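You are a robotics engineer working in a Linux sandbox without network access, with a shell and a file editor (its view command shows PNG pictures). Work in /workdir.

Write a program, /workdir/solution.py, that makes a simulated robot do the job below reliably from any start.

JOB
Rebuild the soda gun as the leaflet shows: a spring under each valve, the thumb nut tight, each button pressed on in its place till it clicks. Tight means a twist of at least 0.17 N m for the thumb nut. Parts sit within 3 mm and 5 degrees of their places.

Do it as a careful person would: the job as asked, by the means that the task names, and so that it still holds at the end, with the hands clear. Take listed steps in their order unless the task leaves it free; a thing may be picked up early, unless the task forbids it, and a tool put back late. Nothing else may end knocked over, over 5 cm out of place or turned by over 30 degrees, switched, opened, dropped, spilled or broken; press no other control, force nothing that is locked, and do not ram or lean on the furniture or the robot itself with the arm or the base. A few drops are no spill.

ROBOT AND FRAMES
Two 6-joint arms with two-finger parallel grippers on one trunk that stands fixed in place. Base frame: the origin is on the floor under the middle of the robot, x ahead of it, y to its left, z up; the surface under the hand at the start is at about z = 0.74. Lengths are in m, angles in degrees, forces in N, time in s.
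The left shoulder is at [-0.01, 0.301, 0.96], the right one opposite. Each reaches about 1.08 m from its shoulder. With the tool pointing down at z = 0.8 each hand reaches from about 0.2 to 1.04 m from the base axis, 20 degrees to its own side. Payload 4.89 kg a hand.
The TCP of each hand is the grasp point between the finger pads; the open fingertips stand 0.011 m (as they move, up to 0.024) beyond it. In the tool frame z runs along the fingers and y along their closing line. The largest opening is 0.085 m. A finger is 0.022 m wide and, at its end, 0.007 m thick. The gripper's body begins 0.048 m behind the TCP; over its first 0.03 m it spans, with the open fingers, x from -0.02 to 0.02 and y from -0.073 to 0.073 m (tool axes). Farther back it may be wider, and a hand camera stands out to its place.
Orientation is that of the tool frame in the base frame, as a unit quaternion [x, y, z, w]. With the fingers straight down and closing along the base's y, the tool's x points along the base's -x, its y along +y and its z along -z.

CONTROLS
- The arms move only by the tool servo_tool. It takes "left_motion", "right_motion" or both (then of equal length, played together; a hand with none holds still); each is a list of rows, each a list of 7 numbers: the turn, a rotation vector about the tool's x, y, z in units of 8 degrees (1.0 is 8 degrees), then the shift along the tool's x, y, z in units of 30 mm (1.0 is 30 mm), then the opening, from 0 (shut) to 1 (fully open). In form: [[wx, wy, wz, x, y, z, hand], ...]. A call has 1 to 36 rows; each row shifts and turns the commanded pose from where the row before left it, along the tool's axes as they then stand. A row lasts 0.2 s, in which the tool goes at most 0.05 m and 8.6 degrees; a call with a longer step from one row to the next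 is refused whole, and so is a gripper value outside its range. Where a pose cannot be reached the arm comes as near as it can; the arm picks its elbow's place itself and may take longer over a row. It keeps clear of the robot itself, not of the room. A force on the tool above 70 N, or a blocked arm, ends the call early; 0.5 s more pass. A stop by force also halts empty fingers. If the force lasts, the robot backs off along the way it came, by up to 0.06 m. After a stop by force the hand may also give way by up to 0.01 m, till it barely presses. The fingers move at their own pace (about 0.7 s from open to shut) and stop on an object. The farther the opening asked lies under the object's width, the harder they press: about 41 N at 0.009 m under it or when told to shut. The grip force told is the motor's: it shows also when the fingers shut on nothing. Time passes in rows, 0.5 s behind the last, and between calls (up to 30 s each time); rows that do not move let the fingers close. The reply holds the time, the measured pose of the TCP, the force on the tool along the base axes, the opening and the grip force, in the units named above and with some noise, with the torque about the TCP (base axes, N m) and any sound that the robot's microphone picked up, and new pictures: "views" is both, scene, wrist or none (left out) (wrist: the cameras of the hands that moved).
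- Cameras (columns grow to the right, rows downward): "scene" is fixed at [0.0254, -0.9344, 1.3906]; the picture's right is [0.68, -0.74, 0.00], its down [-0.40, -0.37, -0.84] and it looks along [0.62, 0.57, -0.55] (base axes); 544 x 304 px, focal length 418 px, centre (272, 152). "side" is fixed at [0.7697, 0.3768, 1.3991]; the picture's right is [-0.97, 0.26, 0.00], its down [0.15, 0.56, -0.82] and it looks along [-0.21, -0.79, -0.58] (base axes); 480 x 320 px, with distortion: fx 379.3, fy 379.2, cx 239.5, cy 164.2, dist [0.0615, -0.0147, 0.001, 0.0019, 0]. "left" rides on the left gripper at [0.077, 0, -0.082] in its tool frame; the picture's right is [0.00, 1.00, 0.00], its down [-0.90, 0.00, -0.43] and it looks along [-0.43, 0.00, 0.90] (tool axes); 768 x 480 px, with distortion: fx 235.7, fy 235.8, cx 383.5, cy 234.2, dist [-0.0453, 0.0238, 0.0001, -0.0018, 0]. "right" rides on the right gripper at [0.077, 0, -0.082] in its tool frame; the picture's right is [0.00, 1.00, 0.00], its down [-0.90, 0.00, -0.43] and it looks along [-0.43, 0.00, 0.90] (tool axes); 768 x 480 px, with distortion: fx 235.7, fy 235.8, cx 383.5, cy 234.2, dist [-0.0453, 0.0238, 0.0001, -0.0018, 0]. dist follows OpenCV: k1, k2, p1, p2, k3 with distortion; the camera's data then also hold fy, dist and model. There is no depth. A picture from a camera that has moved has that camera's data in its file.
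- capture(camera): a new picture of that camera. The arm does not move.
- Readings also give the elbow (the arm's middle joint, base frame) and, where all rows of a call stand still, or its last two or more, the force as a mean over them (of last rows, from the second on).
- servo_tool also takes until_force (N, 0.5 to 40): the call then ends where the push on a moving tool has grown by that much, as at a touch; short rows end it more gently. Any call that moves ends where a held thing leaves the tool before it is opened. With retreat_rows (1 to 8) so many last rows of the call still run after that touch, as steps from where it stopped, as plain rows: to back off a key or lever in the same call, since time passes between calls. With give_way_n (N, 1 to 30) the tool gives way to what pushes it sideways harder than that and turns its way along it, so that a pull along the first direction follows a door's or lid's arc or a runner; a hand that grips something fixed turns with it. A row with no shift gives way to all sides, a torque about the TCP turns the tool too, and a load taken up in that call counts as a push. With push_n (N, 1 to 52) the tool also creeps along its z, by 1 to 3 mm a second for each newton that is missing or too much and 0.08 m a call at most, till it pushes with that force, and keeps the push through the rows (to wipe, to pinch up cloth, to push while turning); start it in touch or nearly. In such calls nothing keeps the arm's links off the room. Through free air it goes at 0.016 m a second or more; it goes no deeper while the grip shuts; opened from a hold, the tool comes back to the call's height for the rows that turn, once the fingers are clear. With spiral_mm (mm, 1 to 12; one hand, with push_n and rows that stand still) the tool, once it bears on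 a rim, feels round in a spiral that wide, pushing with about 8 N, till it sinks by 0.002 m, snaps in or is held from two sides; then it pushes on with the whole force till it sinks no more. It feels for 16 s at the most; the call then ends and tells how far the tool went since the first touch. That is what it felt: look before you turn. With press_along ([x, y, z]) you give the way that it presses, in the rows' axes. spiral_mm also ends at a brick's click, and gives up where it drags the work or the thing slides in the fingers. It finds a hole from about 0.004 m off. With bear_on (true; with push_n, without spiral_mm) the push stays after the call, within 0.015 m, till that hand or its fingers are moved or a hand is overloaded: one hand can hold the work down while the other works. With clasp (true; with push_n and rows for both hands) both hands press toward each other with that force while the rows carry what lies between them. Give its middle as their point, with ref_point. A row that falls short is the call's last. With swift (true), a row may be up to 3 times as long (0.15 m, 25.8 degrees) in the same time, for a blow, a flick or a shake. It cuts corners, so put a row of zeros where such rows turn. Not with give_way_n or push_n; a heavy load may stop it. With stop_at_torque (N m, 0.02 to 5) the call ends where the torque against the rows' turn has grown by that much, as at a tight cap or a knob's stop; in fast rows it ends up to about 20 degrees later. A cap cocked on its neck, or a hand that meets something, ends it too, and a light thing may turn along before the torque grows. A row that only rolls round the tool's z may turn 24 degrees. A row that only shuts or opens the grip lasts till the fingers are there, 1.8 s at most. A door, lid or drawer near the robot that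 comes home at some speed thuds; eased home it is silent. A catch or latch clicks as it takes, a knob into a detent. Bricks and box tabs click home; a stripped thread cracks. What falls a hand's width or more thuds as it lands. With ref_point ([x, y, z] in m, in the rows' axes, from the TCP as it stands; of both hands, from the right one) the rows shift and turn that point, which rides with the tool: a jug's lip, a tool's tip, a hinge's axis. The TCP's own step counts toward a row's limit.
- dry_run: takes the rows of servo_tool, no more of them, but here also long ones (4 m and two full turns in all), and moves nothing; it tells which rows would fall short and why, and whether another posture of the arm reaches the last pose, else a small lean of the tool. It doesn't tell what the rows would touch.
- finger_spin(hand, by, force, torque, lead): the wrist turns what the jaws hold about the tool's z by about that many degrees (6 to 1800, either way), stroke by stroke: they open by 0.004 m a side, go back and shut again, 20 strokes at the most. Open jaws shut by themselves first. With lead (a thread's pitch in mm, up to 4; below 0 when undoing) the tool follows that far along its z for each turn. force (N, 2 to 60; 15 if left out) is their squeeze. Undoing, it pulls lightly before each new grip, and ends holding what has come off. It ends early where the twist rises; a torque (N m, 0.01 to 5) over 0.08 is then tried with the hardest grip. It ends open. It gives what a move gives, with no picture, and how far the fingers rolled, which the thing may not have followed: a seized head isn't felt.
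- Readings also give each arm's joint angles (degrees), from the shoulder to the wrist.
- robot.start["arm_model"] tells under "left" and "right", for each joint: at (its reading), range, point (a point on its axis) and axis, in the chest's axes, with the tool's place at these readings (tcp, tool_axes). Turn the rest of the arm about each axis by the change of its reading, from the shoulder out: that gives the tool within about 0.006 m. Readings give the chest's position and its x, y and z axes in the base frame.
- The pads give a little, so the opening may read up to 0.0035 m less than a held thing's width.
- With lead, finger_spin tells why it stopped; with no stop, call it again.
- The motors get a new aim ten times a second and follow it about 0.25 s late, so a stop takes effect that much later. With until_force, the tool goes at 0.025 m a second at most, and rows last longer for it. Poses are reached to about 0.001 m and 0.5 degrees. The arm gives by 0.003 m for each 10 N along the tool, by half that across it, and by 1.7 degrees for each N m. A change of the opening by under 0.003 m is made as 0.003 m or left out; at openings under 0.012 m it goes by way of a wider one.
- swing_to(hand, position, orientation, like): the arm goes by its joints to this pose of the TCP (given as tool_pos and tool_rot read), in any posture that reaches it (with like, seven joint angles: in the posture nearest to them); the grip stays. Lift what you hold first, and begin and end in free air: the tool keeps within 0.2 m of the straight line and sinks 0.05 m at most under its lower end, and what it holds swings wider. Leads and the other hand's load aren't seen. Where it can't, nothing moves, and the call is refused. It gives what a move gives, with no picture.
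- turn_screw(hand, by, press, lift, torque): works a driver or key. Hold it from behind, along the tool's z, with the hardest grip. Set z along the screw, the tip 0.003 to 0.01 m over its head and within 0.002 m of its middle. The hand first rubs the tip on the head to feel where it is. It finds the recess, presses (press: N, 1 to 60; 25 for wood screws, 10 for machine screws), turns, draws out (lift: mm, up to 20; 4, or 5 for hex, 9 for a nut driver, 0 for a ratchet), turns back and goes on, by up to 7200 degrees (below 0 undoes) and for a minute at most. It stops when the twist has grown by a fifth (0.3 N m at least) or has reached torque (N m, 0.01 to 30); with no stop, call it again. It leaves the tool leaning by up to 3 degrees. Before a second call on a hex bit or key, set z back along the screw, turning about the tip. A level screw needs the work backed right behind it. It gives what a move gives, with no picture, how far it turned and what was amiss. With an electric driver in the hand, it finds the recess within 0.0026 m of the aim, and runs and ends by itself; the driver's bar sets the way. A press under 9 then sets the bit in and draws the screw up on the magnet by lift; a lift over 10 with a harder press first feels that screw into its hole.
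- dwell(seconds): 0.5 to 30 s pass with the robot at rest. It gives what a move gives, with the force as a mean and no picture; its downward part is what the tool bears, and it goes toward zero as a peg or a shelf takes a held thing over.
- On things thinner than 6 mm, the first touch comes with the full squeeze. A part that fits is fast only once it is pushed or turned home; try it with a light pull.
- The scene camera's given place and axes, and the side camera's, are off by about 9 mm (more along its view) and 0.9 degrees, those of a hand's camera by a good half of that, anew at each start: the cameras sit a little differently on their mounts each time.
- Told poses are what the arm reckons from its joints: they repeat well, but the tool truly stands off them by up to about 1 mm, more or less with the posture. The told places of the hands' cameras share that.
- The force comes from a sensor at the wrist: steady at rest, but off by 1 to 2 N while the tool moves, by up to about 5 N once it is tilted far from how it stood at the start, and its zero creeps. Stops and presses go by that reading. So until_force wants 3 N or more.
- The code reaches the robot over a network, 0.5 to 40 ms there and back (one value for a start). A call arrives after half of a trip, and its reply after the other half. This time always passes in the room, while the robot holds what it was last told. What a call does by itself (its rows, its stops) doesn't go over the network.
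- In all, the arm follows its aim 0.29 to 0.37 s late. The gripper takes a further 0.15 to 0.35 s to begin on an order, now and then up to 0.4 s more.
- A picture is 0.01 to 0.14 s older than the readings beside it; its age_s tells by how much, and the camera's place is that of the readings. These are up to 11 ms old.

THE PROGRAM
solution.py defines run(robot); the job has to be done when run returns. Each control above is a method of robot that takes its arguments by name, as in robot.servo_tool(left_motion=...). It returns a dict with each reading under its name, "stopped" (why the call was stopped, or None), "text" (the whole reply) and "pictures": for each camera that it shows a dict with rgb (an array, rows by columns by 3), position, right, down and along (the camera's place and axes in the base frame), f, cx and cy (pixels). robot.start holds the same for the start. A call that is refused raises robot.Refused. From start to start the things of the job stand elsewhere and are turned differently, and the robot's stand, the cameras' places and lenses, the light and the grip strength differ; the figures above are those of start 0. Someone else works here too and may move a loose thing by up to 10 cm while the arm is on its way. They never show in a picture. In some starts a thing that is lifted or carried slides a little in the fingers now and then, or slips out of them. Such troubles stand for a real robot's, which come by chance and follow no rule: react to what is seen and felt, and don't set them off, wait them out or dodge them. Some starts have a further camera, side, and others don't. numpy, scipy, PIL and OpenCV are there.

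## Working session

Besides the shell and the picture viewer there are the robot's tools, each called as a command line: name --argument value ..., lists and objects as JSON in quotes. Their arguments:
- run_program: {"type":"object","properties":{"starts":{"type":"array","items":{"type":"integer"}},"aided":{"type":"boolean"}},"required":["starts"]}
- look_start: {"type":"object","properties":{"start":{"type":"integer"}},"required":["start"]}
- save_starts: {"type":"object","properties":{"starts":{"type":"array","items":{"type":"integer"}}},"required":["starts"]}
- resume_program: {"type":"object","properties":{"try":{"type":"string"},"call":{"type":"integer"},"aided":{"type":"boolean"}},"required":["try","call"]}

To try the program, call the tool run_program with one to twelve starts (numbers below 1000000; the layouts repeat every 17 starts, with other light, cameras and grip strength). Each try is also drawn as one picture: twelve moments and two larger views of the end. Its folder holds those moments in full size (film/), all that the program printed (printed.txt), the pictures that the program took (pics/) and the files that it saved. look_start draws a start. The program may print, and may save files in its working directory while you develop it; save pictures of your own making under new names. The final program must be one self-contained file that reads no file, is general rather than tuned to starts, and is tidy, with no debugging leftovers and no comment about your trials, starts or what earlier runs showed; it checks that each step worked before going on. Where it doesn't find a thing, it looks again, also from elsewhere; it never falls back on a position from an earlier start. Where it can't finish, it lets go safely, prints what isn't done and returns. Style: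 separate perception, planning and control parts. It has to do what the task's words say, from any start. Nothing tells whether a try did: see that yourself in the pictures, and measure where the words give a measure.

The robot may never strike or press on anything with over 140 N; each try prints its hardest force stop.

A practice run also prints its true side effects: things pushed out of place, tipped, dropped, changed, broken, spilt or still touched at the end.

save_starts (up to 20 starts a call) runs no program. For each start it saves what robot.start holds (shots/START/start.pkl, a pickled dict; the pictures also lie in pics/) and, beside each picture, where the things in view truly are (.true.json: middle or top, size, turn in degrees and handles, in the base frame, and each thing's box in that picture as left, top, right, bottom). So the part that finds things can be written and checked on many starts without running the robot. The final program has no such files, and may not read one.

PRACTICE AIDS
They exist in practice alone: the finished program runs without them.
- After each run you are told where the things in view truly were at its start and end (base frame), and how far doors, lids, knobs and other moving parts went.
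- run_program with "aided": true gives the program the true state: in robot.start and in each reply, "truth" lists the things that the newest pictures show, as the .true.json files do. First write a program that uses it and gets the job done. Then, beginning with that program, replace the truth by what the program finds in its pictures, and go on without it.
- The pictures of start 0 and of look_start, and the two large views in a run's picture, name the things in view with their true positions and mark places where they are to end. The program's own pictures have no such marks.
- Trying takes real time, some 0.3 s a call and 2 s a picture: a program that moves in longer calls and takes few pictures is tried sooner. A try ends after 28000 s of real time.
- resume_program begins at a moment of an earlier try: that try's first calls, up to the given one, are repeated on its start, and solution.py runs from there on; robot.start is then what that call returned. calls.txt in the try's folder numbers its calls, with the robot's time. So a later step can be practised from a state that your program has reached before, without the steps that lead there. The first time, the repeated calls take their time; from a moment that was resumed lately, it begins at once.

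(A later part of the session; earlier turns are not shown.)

```bash
cd /workdir; for r in runs/033_*; do echo == $r; grep -h "^DROP\|^TRIAL\|^UNF" $r/log.txt | cut -c1-200; done
```

```text
== runs/033_start1020
DROP spool plate #50 [-0.1457  0.0031 -0.0386] [('valve spool', array([-0.145,  0.003, -0.052]), [0.693, -0.124, 0.773]), ('valve spool', array([-0.106, -0.061, -0.071]), [0.629, -0.163, 0.754]), ('va
TRIAL spool plate True t125 surveys 1
DROP spool handle #151 [ 0.16   -0.0053  0.0221] [('valve spool', array([ 0.159, -0.004,  0.012]), [0.685, -0.428, 0.837])]
TRIAL spool handle True t56 surveys 0
DROP spool foot #199 [ 0.1328 -0.0325  0.012 ] []
TRIAL spool foot True t212 surveys 1
DROP blue rest #347 [-0.1569  0.017  -0.0456] []
UNF no blue was found that can be taken
TRIAL blue rest False t188 surveys 3
DROP white handle #452 [ 0.151  -0.0049  0.0175] [('white push button', array([ 0.151, -0.004,  0.005]), [0.685, -0.42, 0.83])]
TRIAL white handle True t54 surveys 0
== runs/033_start1021
DROP spring plate #50 [-0.1426  0.0352 -0.0486] [('valve spring', array([-0.143,  0.035, -0.058]), [0.725, -0.076, 0.767])]
TRIAL spring plate True t135 surveys 1
DROP spring handle #123 [0.1528 0.0031 0.0174] [('valve spring', array([0.153, 0.003, 0.006]), [0.693, -0.372, 0.831])]
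TRIAL spring handle True t53 surveys 0
DROP spool foot #163 [ 0.0877 -0.0335  0.012 ] [('valve spool', array([ 0.086, -0.101, -0.079]), [0.589, -0.305, 0.746]), ('valve spool', array([ 0.04 , -0.083, -0.071]), [0.607, -0.259, 0.754])]
TRIAL spool foot True t214 surveys 1
DROP green rest #285 [-0.1534 -0.0009 -0.0633] []
TRIAL green rest True t118 surveys 1
DROP white head #346 [-0.0009 -0.0085  0.0251] [('white push button', array([-0.002, -0.009,  0.013]), [0.681, -0.217, 0.838])]
TRIAL white head True t55 surveys 0
== runs/033_start1023
DROP spool foot #50 [ 0.1117 -0.0297  0.012 ] [('valve spool', array([ 0.123, -0.01 , -0.073]), [0.68, -0.392, 0.752])]
UNF no spool was found that can be taken
TRIAL spool foot False t933 surveys 12
== runs/033_start1024
DROP spring handle #51 [ 0.1702 -0.0043  0.0091] [('valve spring', array([ 0.166,  0.063, -0.077]), [0.803, -0.336, 0.748]), ('valve spring', array([ 0.169, -0.005,  0.006]), [0.735, -0.339, 0.831])]
TRIAL spring handle True t60 surveys 0
DROP spool foot #91 [0.0973 0.0305 0.012 ] [('valve spool', array([ 0.093,  0.097, -0.079]), [0.837, -0.263, 0.746])]
TRIAL spool foot True t228 surveys 1
DROP spring plate #209 [-0.1609 -0.0078 -0.0442] [('valve spring', array([-0.109, -0.054, -0.077]), [0.687, -0.061, 0.748]), ('valve spring', array([-0.162, -0.009, -0.058]), [0.732, -0.008, 0.767])]
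TRIAL spring plate True t137 surveys 1
DROP red rest #295 [-0.1562  0.0354 -0.0419] [('red push button', array([-0.157,  0.038, -0.074]), [0.779, -0.013, 0.751])]
TRIAL red rest True t113 surveys 1
DROP white rest #356 [-0.1631  0.0144 -0.0418] [('white push button', array([-0.148,  0.047, -0.074]), [0.788, -0.022, 0.751])]
TRIAL white rest True t276 surveys 1
== runs/033_start1025
DROP spring plate #50 [-0.1273  0.0166 -0.0491] [('valve spring', array([-0.122,  0.03 , -0.06 ]), [0.821, -0.098, 0.765])]
UNF no spring was found that can be taken
TRIAL spring plate False t192 surveys 3
DROP spool handle #156 [0.1193 0.0032 0.0198] [('valve spool', array([0.118, 0.003, 0.012]), [0.793, -0.338, 0.837])]
TRIAL spool handle True t55 surveys 0
DROP spool foot #204 [ 0.0858 -0.0299  0.012 ] [('valve spool', array([ 0.096, -0.058, -0.071]), [0.732, -0.316, 0.754])]
TRIAL spool foot True t238 surveys 2
DROP white handle #340 [ 0.1644 -0.0041  0.0194] [('white push button', array([ 0.163, -0.004,  0.005]), [0.786, -0.383, 0.83])]
TRIAL white handle True t60 surveys 0
DROP nut rest #380 [-0.1116  0.035  -0.0565] [('thumb nut', array([-0.113,  0.035, -0.073]), [0.825, -0.107, 0.752])]
TRIAL nut rest True t108 surveys 1
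== runs/033_start1026
DROP spool handle #80 [0.1233 0.0013 0.0143] [('valve spool', array([0.123, 0.002, 0.012]), [0.842, -0.341, 0.837])]
TRIAL spool handle True t57 surveys 0
DROP spool plate #128 [-0.1315  0.011  -0.0492] [('valve spool', array([-0.131,  0.01 , -0.052]), [0.85, -0.087, 0.773])]
TRIAL spool plate True t138 surveys 1
DROP blue foot #201 [0.1258 0.0301 0.012 ] []
== runs/033_start1027
DROP spool plate #50 [-0.1538  0.0466 -0.0365] [('valve spool', array([-0.079,  0.06 , -0.071]), [0.899, -0.14, 0.754]), ('valve spool', array([-0.153,  0.047, -0.052]), [0.886, -0.066, 0.773])]
TRIAL spool plate True t138 surveys 1
DROP orange foot #124 [0.1353 0.0344 0.012 ] []
TRIAL orange foot True t125 surveys 1
DROP spring handle #197 [ 0.1429 -0.0041  0.0137] [('valve spring', array([ 0.144, -0.005,  0.006]), [0.834, -0.363, 0.831])]
TRIAL spring handle True t56 surveys 0
DROP white rest #251 [-0.1591  0.0348 -0.0554] [('white push button', array([-0.163,  0.007, -0.074]), [0.847, -0.056, 0.751])]
== runs/033_start1028
DROP spool foot #51 [0.1148 0.0316 0.012 ] [('valve spool', array([ 0.122, -0.025, -0.073]), [0.765, -0.291, 0.752])]
TRIAL spool foot True t234 surveys 1
DROP spool handle #161 [0.1738 0.0055 0.0143] [('valve spool', array([0.173, 0.006, 0.012]), [0.796, -0.342, 0.837])]
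TRIAL spool handle True t55 surveys 0
DROP spring plate #201 [-0.157  -0.0228 -0.0368] [('valve spring', array([-0.157, -0.023, -0.058]), [0.766, -0.012, 0.767])]
TRIAL spring plate True t130 surveys 1
DROP white head #287 [-0.0172  0.0051  0.0218] [('white push button', array([-0.018,  0.   ,  0.013]), [0.79, -0.151, 0.838])]
UNF no white was found that can be taken
TRIAL white head False t649 surveys 5
== runs/033_start1030
DROP spool foot #50 [ 0.093  -0.0336  0.012 ] [('valve spool', array([ 0.112, -0.066, -0.071]), [0.624, -0.381, 0.754]), ('valve spool', array([ 0.091, -0.003, -0.073]), [0.687, -0.36, 0.752])]
UNF no spool was found that can be taken
TRIAL spool foot False t723 surveys 9
DROP spring plate #358 [-0.1314 -0.0334 -0.0538] [('valve spring', array([-0.132, -0.034, -0.058]), [0.656, -0.137, 0.767])]
TRIAL spring plate True t222 surveys 2
DROP orange handle #475 [0.1428 0.005  0.0202] []
TRIAL orange handle True t158 surveys 0
== runs/033_start1032
DROP spring handle #50 [0.1615 0.0031 0.0184] [('valve spring', array([0.161, 0.003, 0.006]), [0.793, -0.33, 0.831])]
TRIAL spring handle True t55 surveys 0
DROP spool plate #90 [-0.1518 -0.0534 -0.0396] [('valve spool', array([-0.153, -0.054, -0.052]), [0.736, -0.016, 0.773]), ('valve spool', array([-0.098, -0.053, -0.071]), [0.737, -0.071, 0.754])]
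TRIAL spool plate True t136 surveys 1
DROP spring foot #162 [0.1039 0.032  0.012 ] [('valve spring', array([ 0.116,  0.076, -0.079]), [0.866, -0.285, 0.746])]
TRIAL spring foot True t205 surveys 1
DROP blue rest #287 [-0.1563 -0.0168 -0.0507] []
TRIAL blue rest True t268 surveys 2
DROP white rest #417 [-0.1546 -0.0145 -0.0619] [('white push button', array([-0.155, -0.014, -0.074]), [0.776, -0.014, 0.751])]
TRIAL white rest True t151 surveys 1
== runs/033_start1033
DROP spool handle #52 [ 0.1568 -0.0008  0.0109] [('valve spool', array([ 0.156, -0.001,  0.012]), [0.89, -0.475, 0.837])]
TRIAL spool handle True t62 surveys 0
DROP spool plate #91 [-0.1316 -0.0078 -0.049 ] [('valve spool', array([-0.132, -0.008, -0.052]), [0.882, -0.187, 0.773])]
TRIAL spool plate True t128 surveys 1
DROP orange foot #163 [0.1394 0.0341 0.012 ] []
TRIAL orange foot True t172 surveys 1
DROP white handle #337 [ 0.1154 -0.0047  0.0176] [('white push button', array([0.116, 0.002, 0.005]), [0.893, -0.435, 0.83])]
TRIAL white handle True t62 surveys 0
DROP yellow rest #396 [-0.1411  0.024  -0.0654] [('yellow push button', array([-0.142,  0.026, -0.059]), [0.916, -0.177, 0.766])]
TRIAL yellow rest True t157 surveys 1
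== runs/033_start1035
DROP spring handle #59 [ 0.1116 -0.0021  0.0215] [('valve spring', array([ 0.139,  0.063, -0.079]), [0.803, -0.307, 0.746]), ('valve spring', array([ 0.113, -0.002,  0.006]), [0.738, -0.281, 0.831])]
TRIAL spring handle True t55 surveys 0
DROP spool foot #99 [ 0.1224 -0.0301  0.012 ] [('valve spool', array([ 0.185, -0.072, -0.071]), [0.668, -0.353, 0.754]), ('valve spool', array([ 0.14 ,  0.042, -0.072]), [0.782, -0.308, 0.753])]
TRIAL spool foot True t36 surveys 0
DROP spool plate #139 [-0.1511  0.0072 -0.0405] [('valve spool', array([-0.151,  0.008, -0.052]), [0.748, -0.017, 0.773])]
TRIAL spool plate True t133 surveys 1
DROP nut rest #224 [-0.1467 -0.0377 -0.0609] [('thumb nut', array([-0.147, -0.038, -0.073]), [0.702, -0.021, 0.752])]
TRIAL nut rest True t132 surveys 1
DROP white handle #297 [0.155  0.0008 0.0157] [('white push button', array([0.156, 0.001, 0.005]), [0.741, -0.324, 0.83])]
TRIAL white handle True t54 surveys 0
```

```bash
cd /workdir && f(){ echo "=== $1"; awk -v a="$2" -v b="$3" '/^DROP/{if(index($0,a))on=1} on{print} /^TRIAL/{if(on&&!b)exit}' runs/033_start$1/log.txt | grep -v "^  #[0-9]* \(look\|capt\|swing\)" | grep -v "^  #[0-9]* servo.*f[0-9]* $" | cut -c1-170 | head -${4:-30}; }; f 1025 "spring plate" ""; f 1028 "white head" "" 40; f 1027 "white rest" "" 24;  f 1023 "spool foot" "" 24; f 1030 "spool foot" "" 24; f 1026 "blue foot" "" 20; echo; awk '/^TRIAL spool foot/{on=1} on{print} /^DROP blue/{exit}' runs/033_start1020/log.txt | grep -v "^  #[0-9]* \(look\|capt\|swing\)" | cut -c1-200 | grep -v "^  #[0-9]* servo.*f0 $"
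```

```text
=== 1025
DROP spring plate #50 [-0.1273  0.0166 -0.0491] [('valve spring', array([-0.122,  0.03 , -0.06 ]), [0.821, -0.098, 0.765])]
> spot_on_gun  -> None 6.4s
> search_gun (., spring) -> None 7.4s
> survey (.) -> None 39.9s
> survey (.) -> None 35.0s
> inspect (., spring[ 0.8351 -0.2196  0.748 ] 0.47) -> None 3.8s
> survey (.) -> None 29.7s
UNF no spring was found that can be taken
TRIAL spring plate False t192 surveys 3
=== 1028
DROP white head #287 [-0.0172  0.0051  0.0218] [('white push button', array([-0.018,  0.   ,  0.013]), [0.79, -0.151, 0.838])]
> spot_on_gun  -> white[ 0.7821 -0.3333  0.829 ] 0.48 2.9s
> search_gun (., white) -> None 3.7s
> inspect (., white[ 0.7821 -0.3333  0.829 ] 0.48) -> None 2.1s
> survey (.) -> None 25.7s
> inspect (., white[0.5994 0.0871 0.748 ] axis[ 0.02 -1.   -0.  ] 0.56) -> None 6.8s
> survey (.) -> None 35.8s
> inspect (., white[ 0.8152 -0.2599  0.753 ] axis[ 0.99 -0.16  0.  ] 0.52) -> None 3.2s
> inspect (., white[ 0.8287 -0.3463  0.752 ] 0.51) -> None 3.1s
> inspect (., white[ 0.6049 -0.0444  0.748 ] axis[ 0.02 -1.   -0.  ] 0.50) -> None 5.9s
> inspect (., white[ 0.6744 -0.0443  0.748 ] axis[0.02 1.   0.  ] 0.52) -> None 5.2s
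> inspect (., white[ 0.8209 -0.2237  0.752 ] 0.47) -> None 3.8s
> inspect (., white[ 0.8275 -0.1596  0.753 ] axis[1. 0. 0.] 0.47) -> white[ 0.8274 -0.1441  0.753 ] axis[1.   0.05 0.  ] 0.47 5.1s
> plan_grasp  -> Grasp([ 0.8374 -0.1423  0.7726] s10 p15 w0.018 turn0) 9.2s
> pick (., white[ 0.8274 -0.1441  0.753 ] axis[1.   0.05 0.  ] 0.47) -> False 9.7s
> survey (.) -> None 29.5s
> survey (.) -> None 16.4s
> inspect (., white[0.5795 0.0874 0.747 ] 0.56) -> None 5.1s
> inspect (., white[ 0.8238 -0.1602  0.753 ] axis[0.17 0.98 0.  ] 0.49) -> None 6.7s
> inspect (., white[ 0.8295 -0.2973  0.752 ] 0.46) -> None 1.4s
> survey (.) -> None 25.3s
> inspect (., white[ 0.6049 -0.0444  0.748 ] axis[-0.02 -1.   -0.  ] 0.51) -> None 6.2s
> inspect (., white[0.5795 0.0857 0.748 ] axis[ 0.12 -0.99 -0.  ] 0.51) -> None 7.2s
> inspect (., white[ 0.8196 -0.2334  0.753 ] axis[-0.83  0.56  0.  ] 0.48) -> None 3.3s
> inspect (., white[ 0.815  -0.1311  0.753 ] axis[0.98 0.19 0.  ] 0.56) -> None 3.6s
UNF no white was found that can be taken
TRIAL white head False t649 surveys 5
=== 1027
DROP white rest #251 [-0.1591  0.0348 -0.0554] [('white push button', array([-0.163,  0.007, -0.074]), [0.847, -0.056, 0.751])]
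> spot_on_gun  -> None 3.3s
> search_gun (., white) -> None 4.2s
> survey (.) -> None 27.8s
> inspect (., white[ 0.8462 -0.0553  0.7495] axis[-0. -0. -1.] 0.83) -> white[ 0.8461 -0.0556  0.7495] axis[-0. -0. -1.] 0.62 3.5s
> plan_grasp  -> Grasp([ 0.8358 -0.0519  0.7705] s-20 p-40 w0.016 turn90) 0.5s
> pick (., white[ 0.8461 -0.0556  0.7495] axis[-0. -0. -1.] 0.62) -> True 0.7s
  #298 servo9 {'until_force': 4.0} t669.7 p[0.5194, -0.1273, 0.7639] F[0.4, -1.9, -1.1] w0.0156 f37 {'stopped': "stopped in row 9 (right hand): the force on the tool chan
> put_away (.) -> None 0.2s
> inspect (., white[ 0.4992 -0.1191  0.748 ] axis[-0.94  0.34 -0.  ] 0.62) -> white[ 0.5032 -0.1208  0.748 ] axis[-0.96  0.29  0.  ] 0.58 4.4s
> plan_grasp  -> Grasp([ 0.488  -0.1162  0.767 ] s-17 p-40 w0.016 turn90) 0.0s
> pick (., white[ 0.5032 -0.1208  0.748 ] axis[-0.96  0.29  0.  ] 0.58) -> True 0.2s
  #317 servo9 {'until_force': 4.0} t710.9 p[0.517, -0.1254, 0.7644] F[0.7, -1.9, -1.1] w0.0161 f36 {'stopped': "stopped in row 9 (right hand): the force on the tool chang
> put_away (.) -> None 0.2s
> inspect (., white[ 0.4992 -0.1191  0.747 ] 0.58) -> None 4.9s
> survey (.) -> None 31.6s
> inspect (., white[ 0.4987 -0.1189  0.747 ] 0.73) -> None 5.2s
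> inspect (., white[ 0.5757 -0.1291  0.748 ] axis[-0.22  0.97  0.  ] 0.51) -> None 1.3s
> survey (.) -> None 34.1s
> inspect (., white[ 0.8708 -0.2155  0.753 ] axis[0.99 0.1  0.  ] 0.57) -> None 6.6s
> inspect (., white[0.629  0.0372 0.747 ] 0.56) -> None 4.1s
> inspect (., white[ 0.4981 -0.1191  0.747 ] 0.73) -> None 4.5s
> inspect (., white[ 0.8744 -0.2004  0.753 ] axis[0.99 0.1  0.  ] 0.51) -> white[ 0.8753 -0.1958  0.753 ] axis[1. 0. 0.] 0.46 5.9s
> plan_grasp  -> None 17.2s
=== 1023
DROP spool foot #50 [ 0.1117 -0.0297  0.012 ] [('valve spool', array([ 0.123, -0.01 , -0.073]), [0.68, -0.392, 0.752])]
> spot_on_gun  -> None 7.0s
> search_gun (., spool) -> None 7.8s
> survey (.) -> None 39.2s
> inspect (., spool[ 0.6864 -0.3996  0.751 ] axis[ 0.77 -0.64  0.  ] 0.61) -> spool[ 0.6801 -0.392   0.751 ] axis[ 0.86 -0.52  0.  ] 0.60 7.2s
> plan_grasp  -> None 24.7s
> pick (., spool[ 0.6801 -0.392   0.751 ] axis[ 0.86 -0.52  0.  ] 0.60) -> None 24.7s
> plan_grasp  -> None 22.3s
> make_room (., spool[ 0.6801 -0.392   0.751 ] axis[ 0.86 -0.52  0.  ] 0.60) -> False 22.3s
> survey (.) -> None 42.4s
> survey (.) -> None 25.5s
> inspect (., spool[ 0.6879 -0.3931  0.751 ] axis[ 0.96 -0.29  0.  ] 0.65) -> spool[ 0.6802 -0.3921  0.751 ] axis[ 0.86 -0.52  0.  ] 0.59 6.3s
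> plan_grasp  -> None 23.8s
> pick (., spool[ 0.6802 -0.3921  0.751 ] axis[ 0.86 -0.52  0.  ] 0.59) -> None 23.8s
> plan_grasp  -> None 22.9s
> make_room (., spool[ 0.6802 -0.3921  0.751 ] axis[ 0.86 -0.52  0.  ] 0.59) -> False 22.9s
> survey (.) -> None 37.7s
> survey (.) -> None 44.8s
> inspect (., spool[ 0.6514 -0.1824  0.7634] axis[1. 0. 0.] 0.53) -> None 4.1s
> survey (.) -> None 28.2s
> inspect (., spool[ 0.6762 -0.3909  0.751 ] axis[-0.99  0.16  0.  ] 0.58) -> spool[ 0.6801 -0.3918  0.751 ] axis[ 0.86 -0.52  0.  ] 0.60 7.1s
> plan_grasp  -> None 23.4s
> pick (., spool[ 0.6801 -0.3918  0.751 ] axis[ 0.86 -0.52  0.  ] 0.60) -> None 23.4s
> plan_grasp  -> None 22.1s
=== 1030
DROP spool foot #50 [ 0.093  -0.0336  0.012 ] [('valve spool', array([ 0.112, -0.066, -0.071]), [0.624, -0.381, 0.754]), ('valve spool', array([ 0.091, -0.003, -0.073]), 
> spot_on_gun  -> None 2.7s
> search_gun (., spool) -> None 3.5s
> survey (.) -> None 43.1s
> inspect (., spool[ 0.6886 -0.3608  0.751 ] axis[0.99 0.1  0.  ] 0.68) -> spool[ 0.6877 -0.3607  0.751 ] axis[1.   0.05 0.  ] 0.64 7.7s
> plan_grasp  -> None 26.8s
> pick (., spool[ 0.6877 -0.3607  0.751 ] axis[1.   0.05 0.  ] 0.64) -> None 26.8s
> plan_grasp  -> None 24.7s
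> make_room (., spool[ 0.6877 -0.3607  0.751 ] axis[1.   0.05 0.  ] 0.64) -> False 24.7s
> survey (.) -> None 38.3s
> survey (.) -> None 24.1s
> inspect (., spool[ 0.6861 -0.3616  0.751 ] axis[1.   0.05 0.  ] 0.66) -> spool[ 0.6878 -0.3604  0.751 ] axis[1.   0.05 0.  ] 0.64 6.7s
> plan_grasp  -> None 25.5s
> pick (., spool[ 0.6878 -0.3604  0.751 ] axis[1.   0.05 0.  ] 0.64) -> None 25.5s
> plan_grasp  -> None 24.7s
> make_room (., spool[ 0.6878 -0.3604  0.751 ] axis[1.   0.05 0.  ] 0.64) -> False 24.7s
> survey (.) -> None 42.7s
> survey (.) -> None 40.8s
> survey (.) -> None 28.6s
> inspect (., spool[ 0.6864 -0.3613  0.751 ] axis[1.   0.05 0.  ] 0.68) -> spool[ 0.6877 -0.3608  0.751 ] axis[1.   0.05 0.  ] 0.64 8.8s
> plan_grasp  -> None 26.1s
> pick (., spool[ 0.6877 -0.3608  0.751 ] axis[1.   0.05 0.  ] 0.64) -> None 26.1s
> plan_grasp  -> None 24.7s
> make_room (., spool[ 0.6877 -0.3608  0.751 ] axis[1.   0.05 0.  ] 0.64) -> False 24.7s
=== 1026
DROP blue foot #201 [0.1258 0.0301 0.012 ] []
> spot_on_gun  -> None 4.1s
> search_gun (., blue) -> None 4.8s
> survey (.) -> None 34.9s
> inspect (., blue[ 0.87   -0.3437  0.752 ] 0.82) -> blue[ 0.8695 -0.3432  0.752 ] 0.70 4.5s
> plan_grasp  -> None 46.4s
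> pick (., blue[ 0.8695 -0.3432  0.752 ] 0.70) -> None 46.4s
> plan_grasp  -> None 48.9s
> make_room (., blue[ 0.8695 -0.3432  0.752 ] 0.70) -> False 48.9s
> survey (.) -> None 30.3s
> survey (.) -> None 39.9s
> inspect (., blue[ 0.8692 -0.3433  0.752 ] 0.75) -> blue[ 0.8698 -0.3434  0.752 ] 0.69 4.9s
> plan_grasp  -> None 50.7s
> pick (., blue[ 0.8698 -0.3434  0.752 ] 0.69) -> None 50.7s
> plan_grasp  -> None 50.4s
> make_room (., blue[ 0.8698 -0.3434  0.752 ] 0.69) -> False 50.4s
> survey (.) -> None 32.9s
> survey (.) -> None 27.1s
> survey (.) -> None 34.8s
> inspect (., blue[0.7216 0.1479 0.747 ] 0.61) -> None 4.3s

TRIAL spool foot True t212 surveys 1
  #295 servo3  t641.4 p[0.4903, -0.689, 0.8112] F[0.4, -0.1, -0.3] w0.0059 f22 
  #296 servo9 {'until_force': 4.0} t644.0 p[0.4904, -0.6893, 0.7815] F[0.6, 0.4, 0.7] w0.0059 f22 {'stopped': "stopped in row 9 (right hand): the force on the tool changed by as much as was asked; the
> put_away (.) -> None 0.1s
> refit_plate  -> [ 0.7037 -0.1117  0.7583] y4.4 0.2s
> find_plate  -> [ 0.7037 -0.1117  0.7583] y4.4 1.0s
> plan_plate_grasp  -> Grasp([ 0.7182 -0.1106  0.7698] s4 p-0 w0.058 turn0) 0.2s
  #304 servo1  t661.9 p[0.718, -0.1109, 0.7702] F[0.5, 0.3, 0.6] w0.0581 f23 
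  #305 servo4  t663.3 p[0.7179, -0.1109, 0.8102] F[0.6, 0.8, -0.7] w0.0581 f23 
> fetch_plate (.) -> True 2.6s
  #306 servo18  t666.4 p[0.7005, -0.2181, 0.8726] F[0.2, 1.0, -0.6] w0.0407 f0 {'stopped': 'stopped in row 12 (right hand): the held thing left the tool; the commanded pose is now the measured one'}
EXC fit Setback the held thing has left the fingers
> refit_plate  -> None 0.2s
> find_plate  -> None 1.6s
> search_gun (., plate) -> None 1.7s
> refit_plate  -> [ 0.6959 -0.1762  0.7541] y-2.5 0.2s
> find_plate  -> [ 0.6959 -0.1762  0.7541] y-2.5 6.4s
> survey (.) -> None 30.9s
> fetch_plate (.) -> False 30.9s
> fit (., plate, None) -> False 30.9s
> refit_plate  -> [ 0.6959 -0.1763  0.7545] y-2.6 0.2s
> find_plate  -> [ 0.6959 -0.1763  0.7545] y-2.6 0.8s
> plan_plate_grasp  -> Grasp([ 0.7504 -0.1777  0.7706] s-3 p0 w0.058 turn0) 0.4s
  #335 servo1  t739.3 p[0.7506, -0.1731, 0.774] F[3.3, 12.0, 3.5] w0.0433 f6 
> fetch_plate (.) -> False 1.6s
> fit (., plate, None) -> False 1.6s
> inspect (., blue[ 0.7586 -0.3657  0.747 ] 0.86) -> blue[ 0.7594 -0.3656  0.747 ] 0.86 1.0s
> plan_grasp  -> Grasp([ 0.7594 -0.3656  0.772 ] s-10 p0 w0.016 turn0) 0.3s
  #342 servo1  t755.7 p[0.759, -0.3657, 0.7722] F[0.5, 0.4, 0.5] w0.0155 f23 
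  #343 servo4  t757.2 p[0.7588, -0.3658, 0.8122] F[0.4, 0.5, 0.1] w0.0155 f23 
> pick (., blue[ 0.7594 -0.3656  0.747 ] 0.86) -> True 0.4s
  #344 servo19  t762.8 p[0.7071, -0.1126, 0.8045] F[0.0, 0.4, 0.3] w0.0155 f23 
DROP blue rest #347 [-0.1569  0.017  -0.0456] []
```

```bash
cd /workdir; ls; wc -l src/*; cat dev/mk.sh
```

```text
__pycache__
dev
pics
runs
shots
solution.py
src
start0
  158 src/00_head.py
  217 src/10_view.py
  163 src/12_scene.py
  285 src/14_parts.py
  485 src/20_plan.py
  133 src/30_arm.py
  524 src/40_job.py
 1965 total
#!/bin/bash
cd /workdir; cat src/[0-9]*.py dev/log.py "$@" > solution.py; python3 -m py_compile solution.py
```

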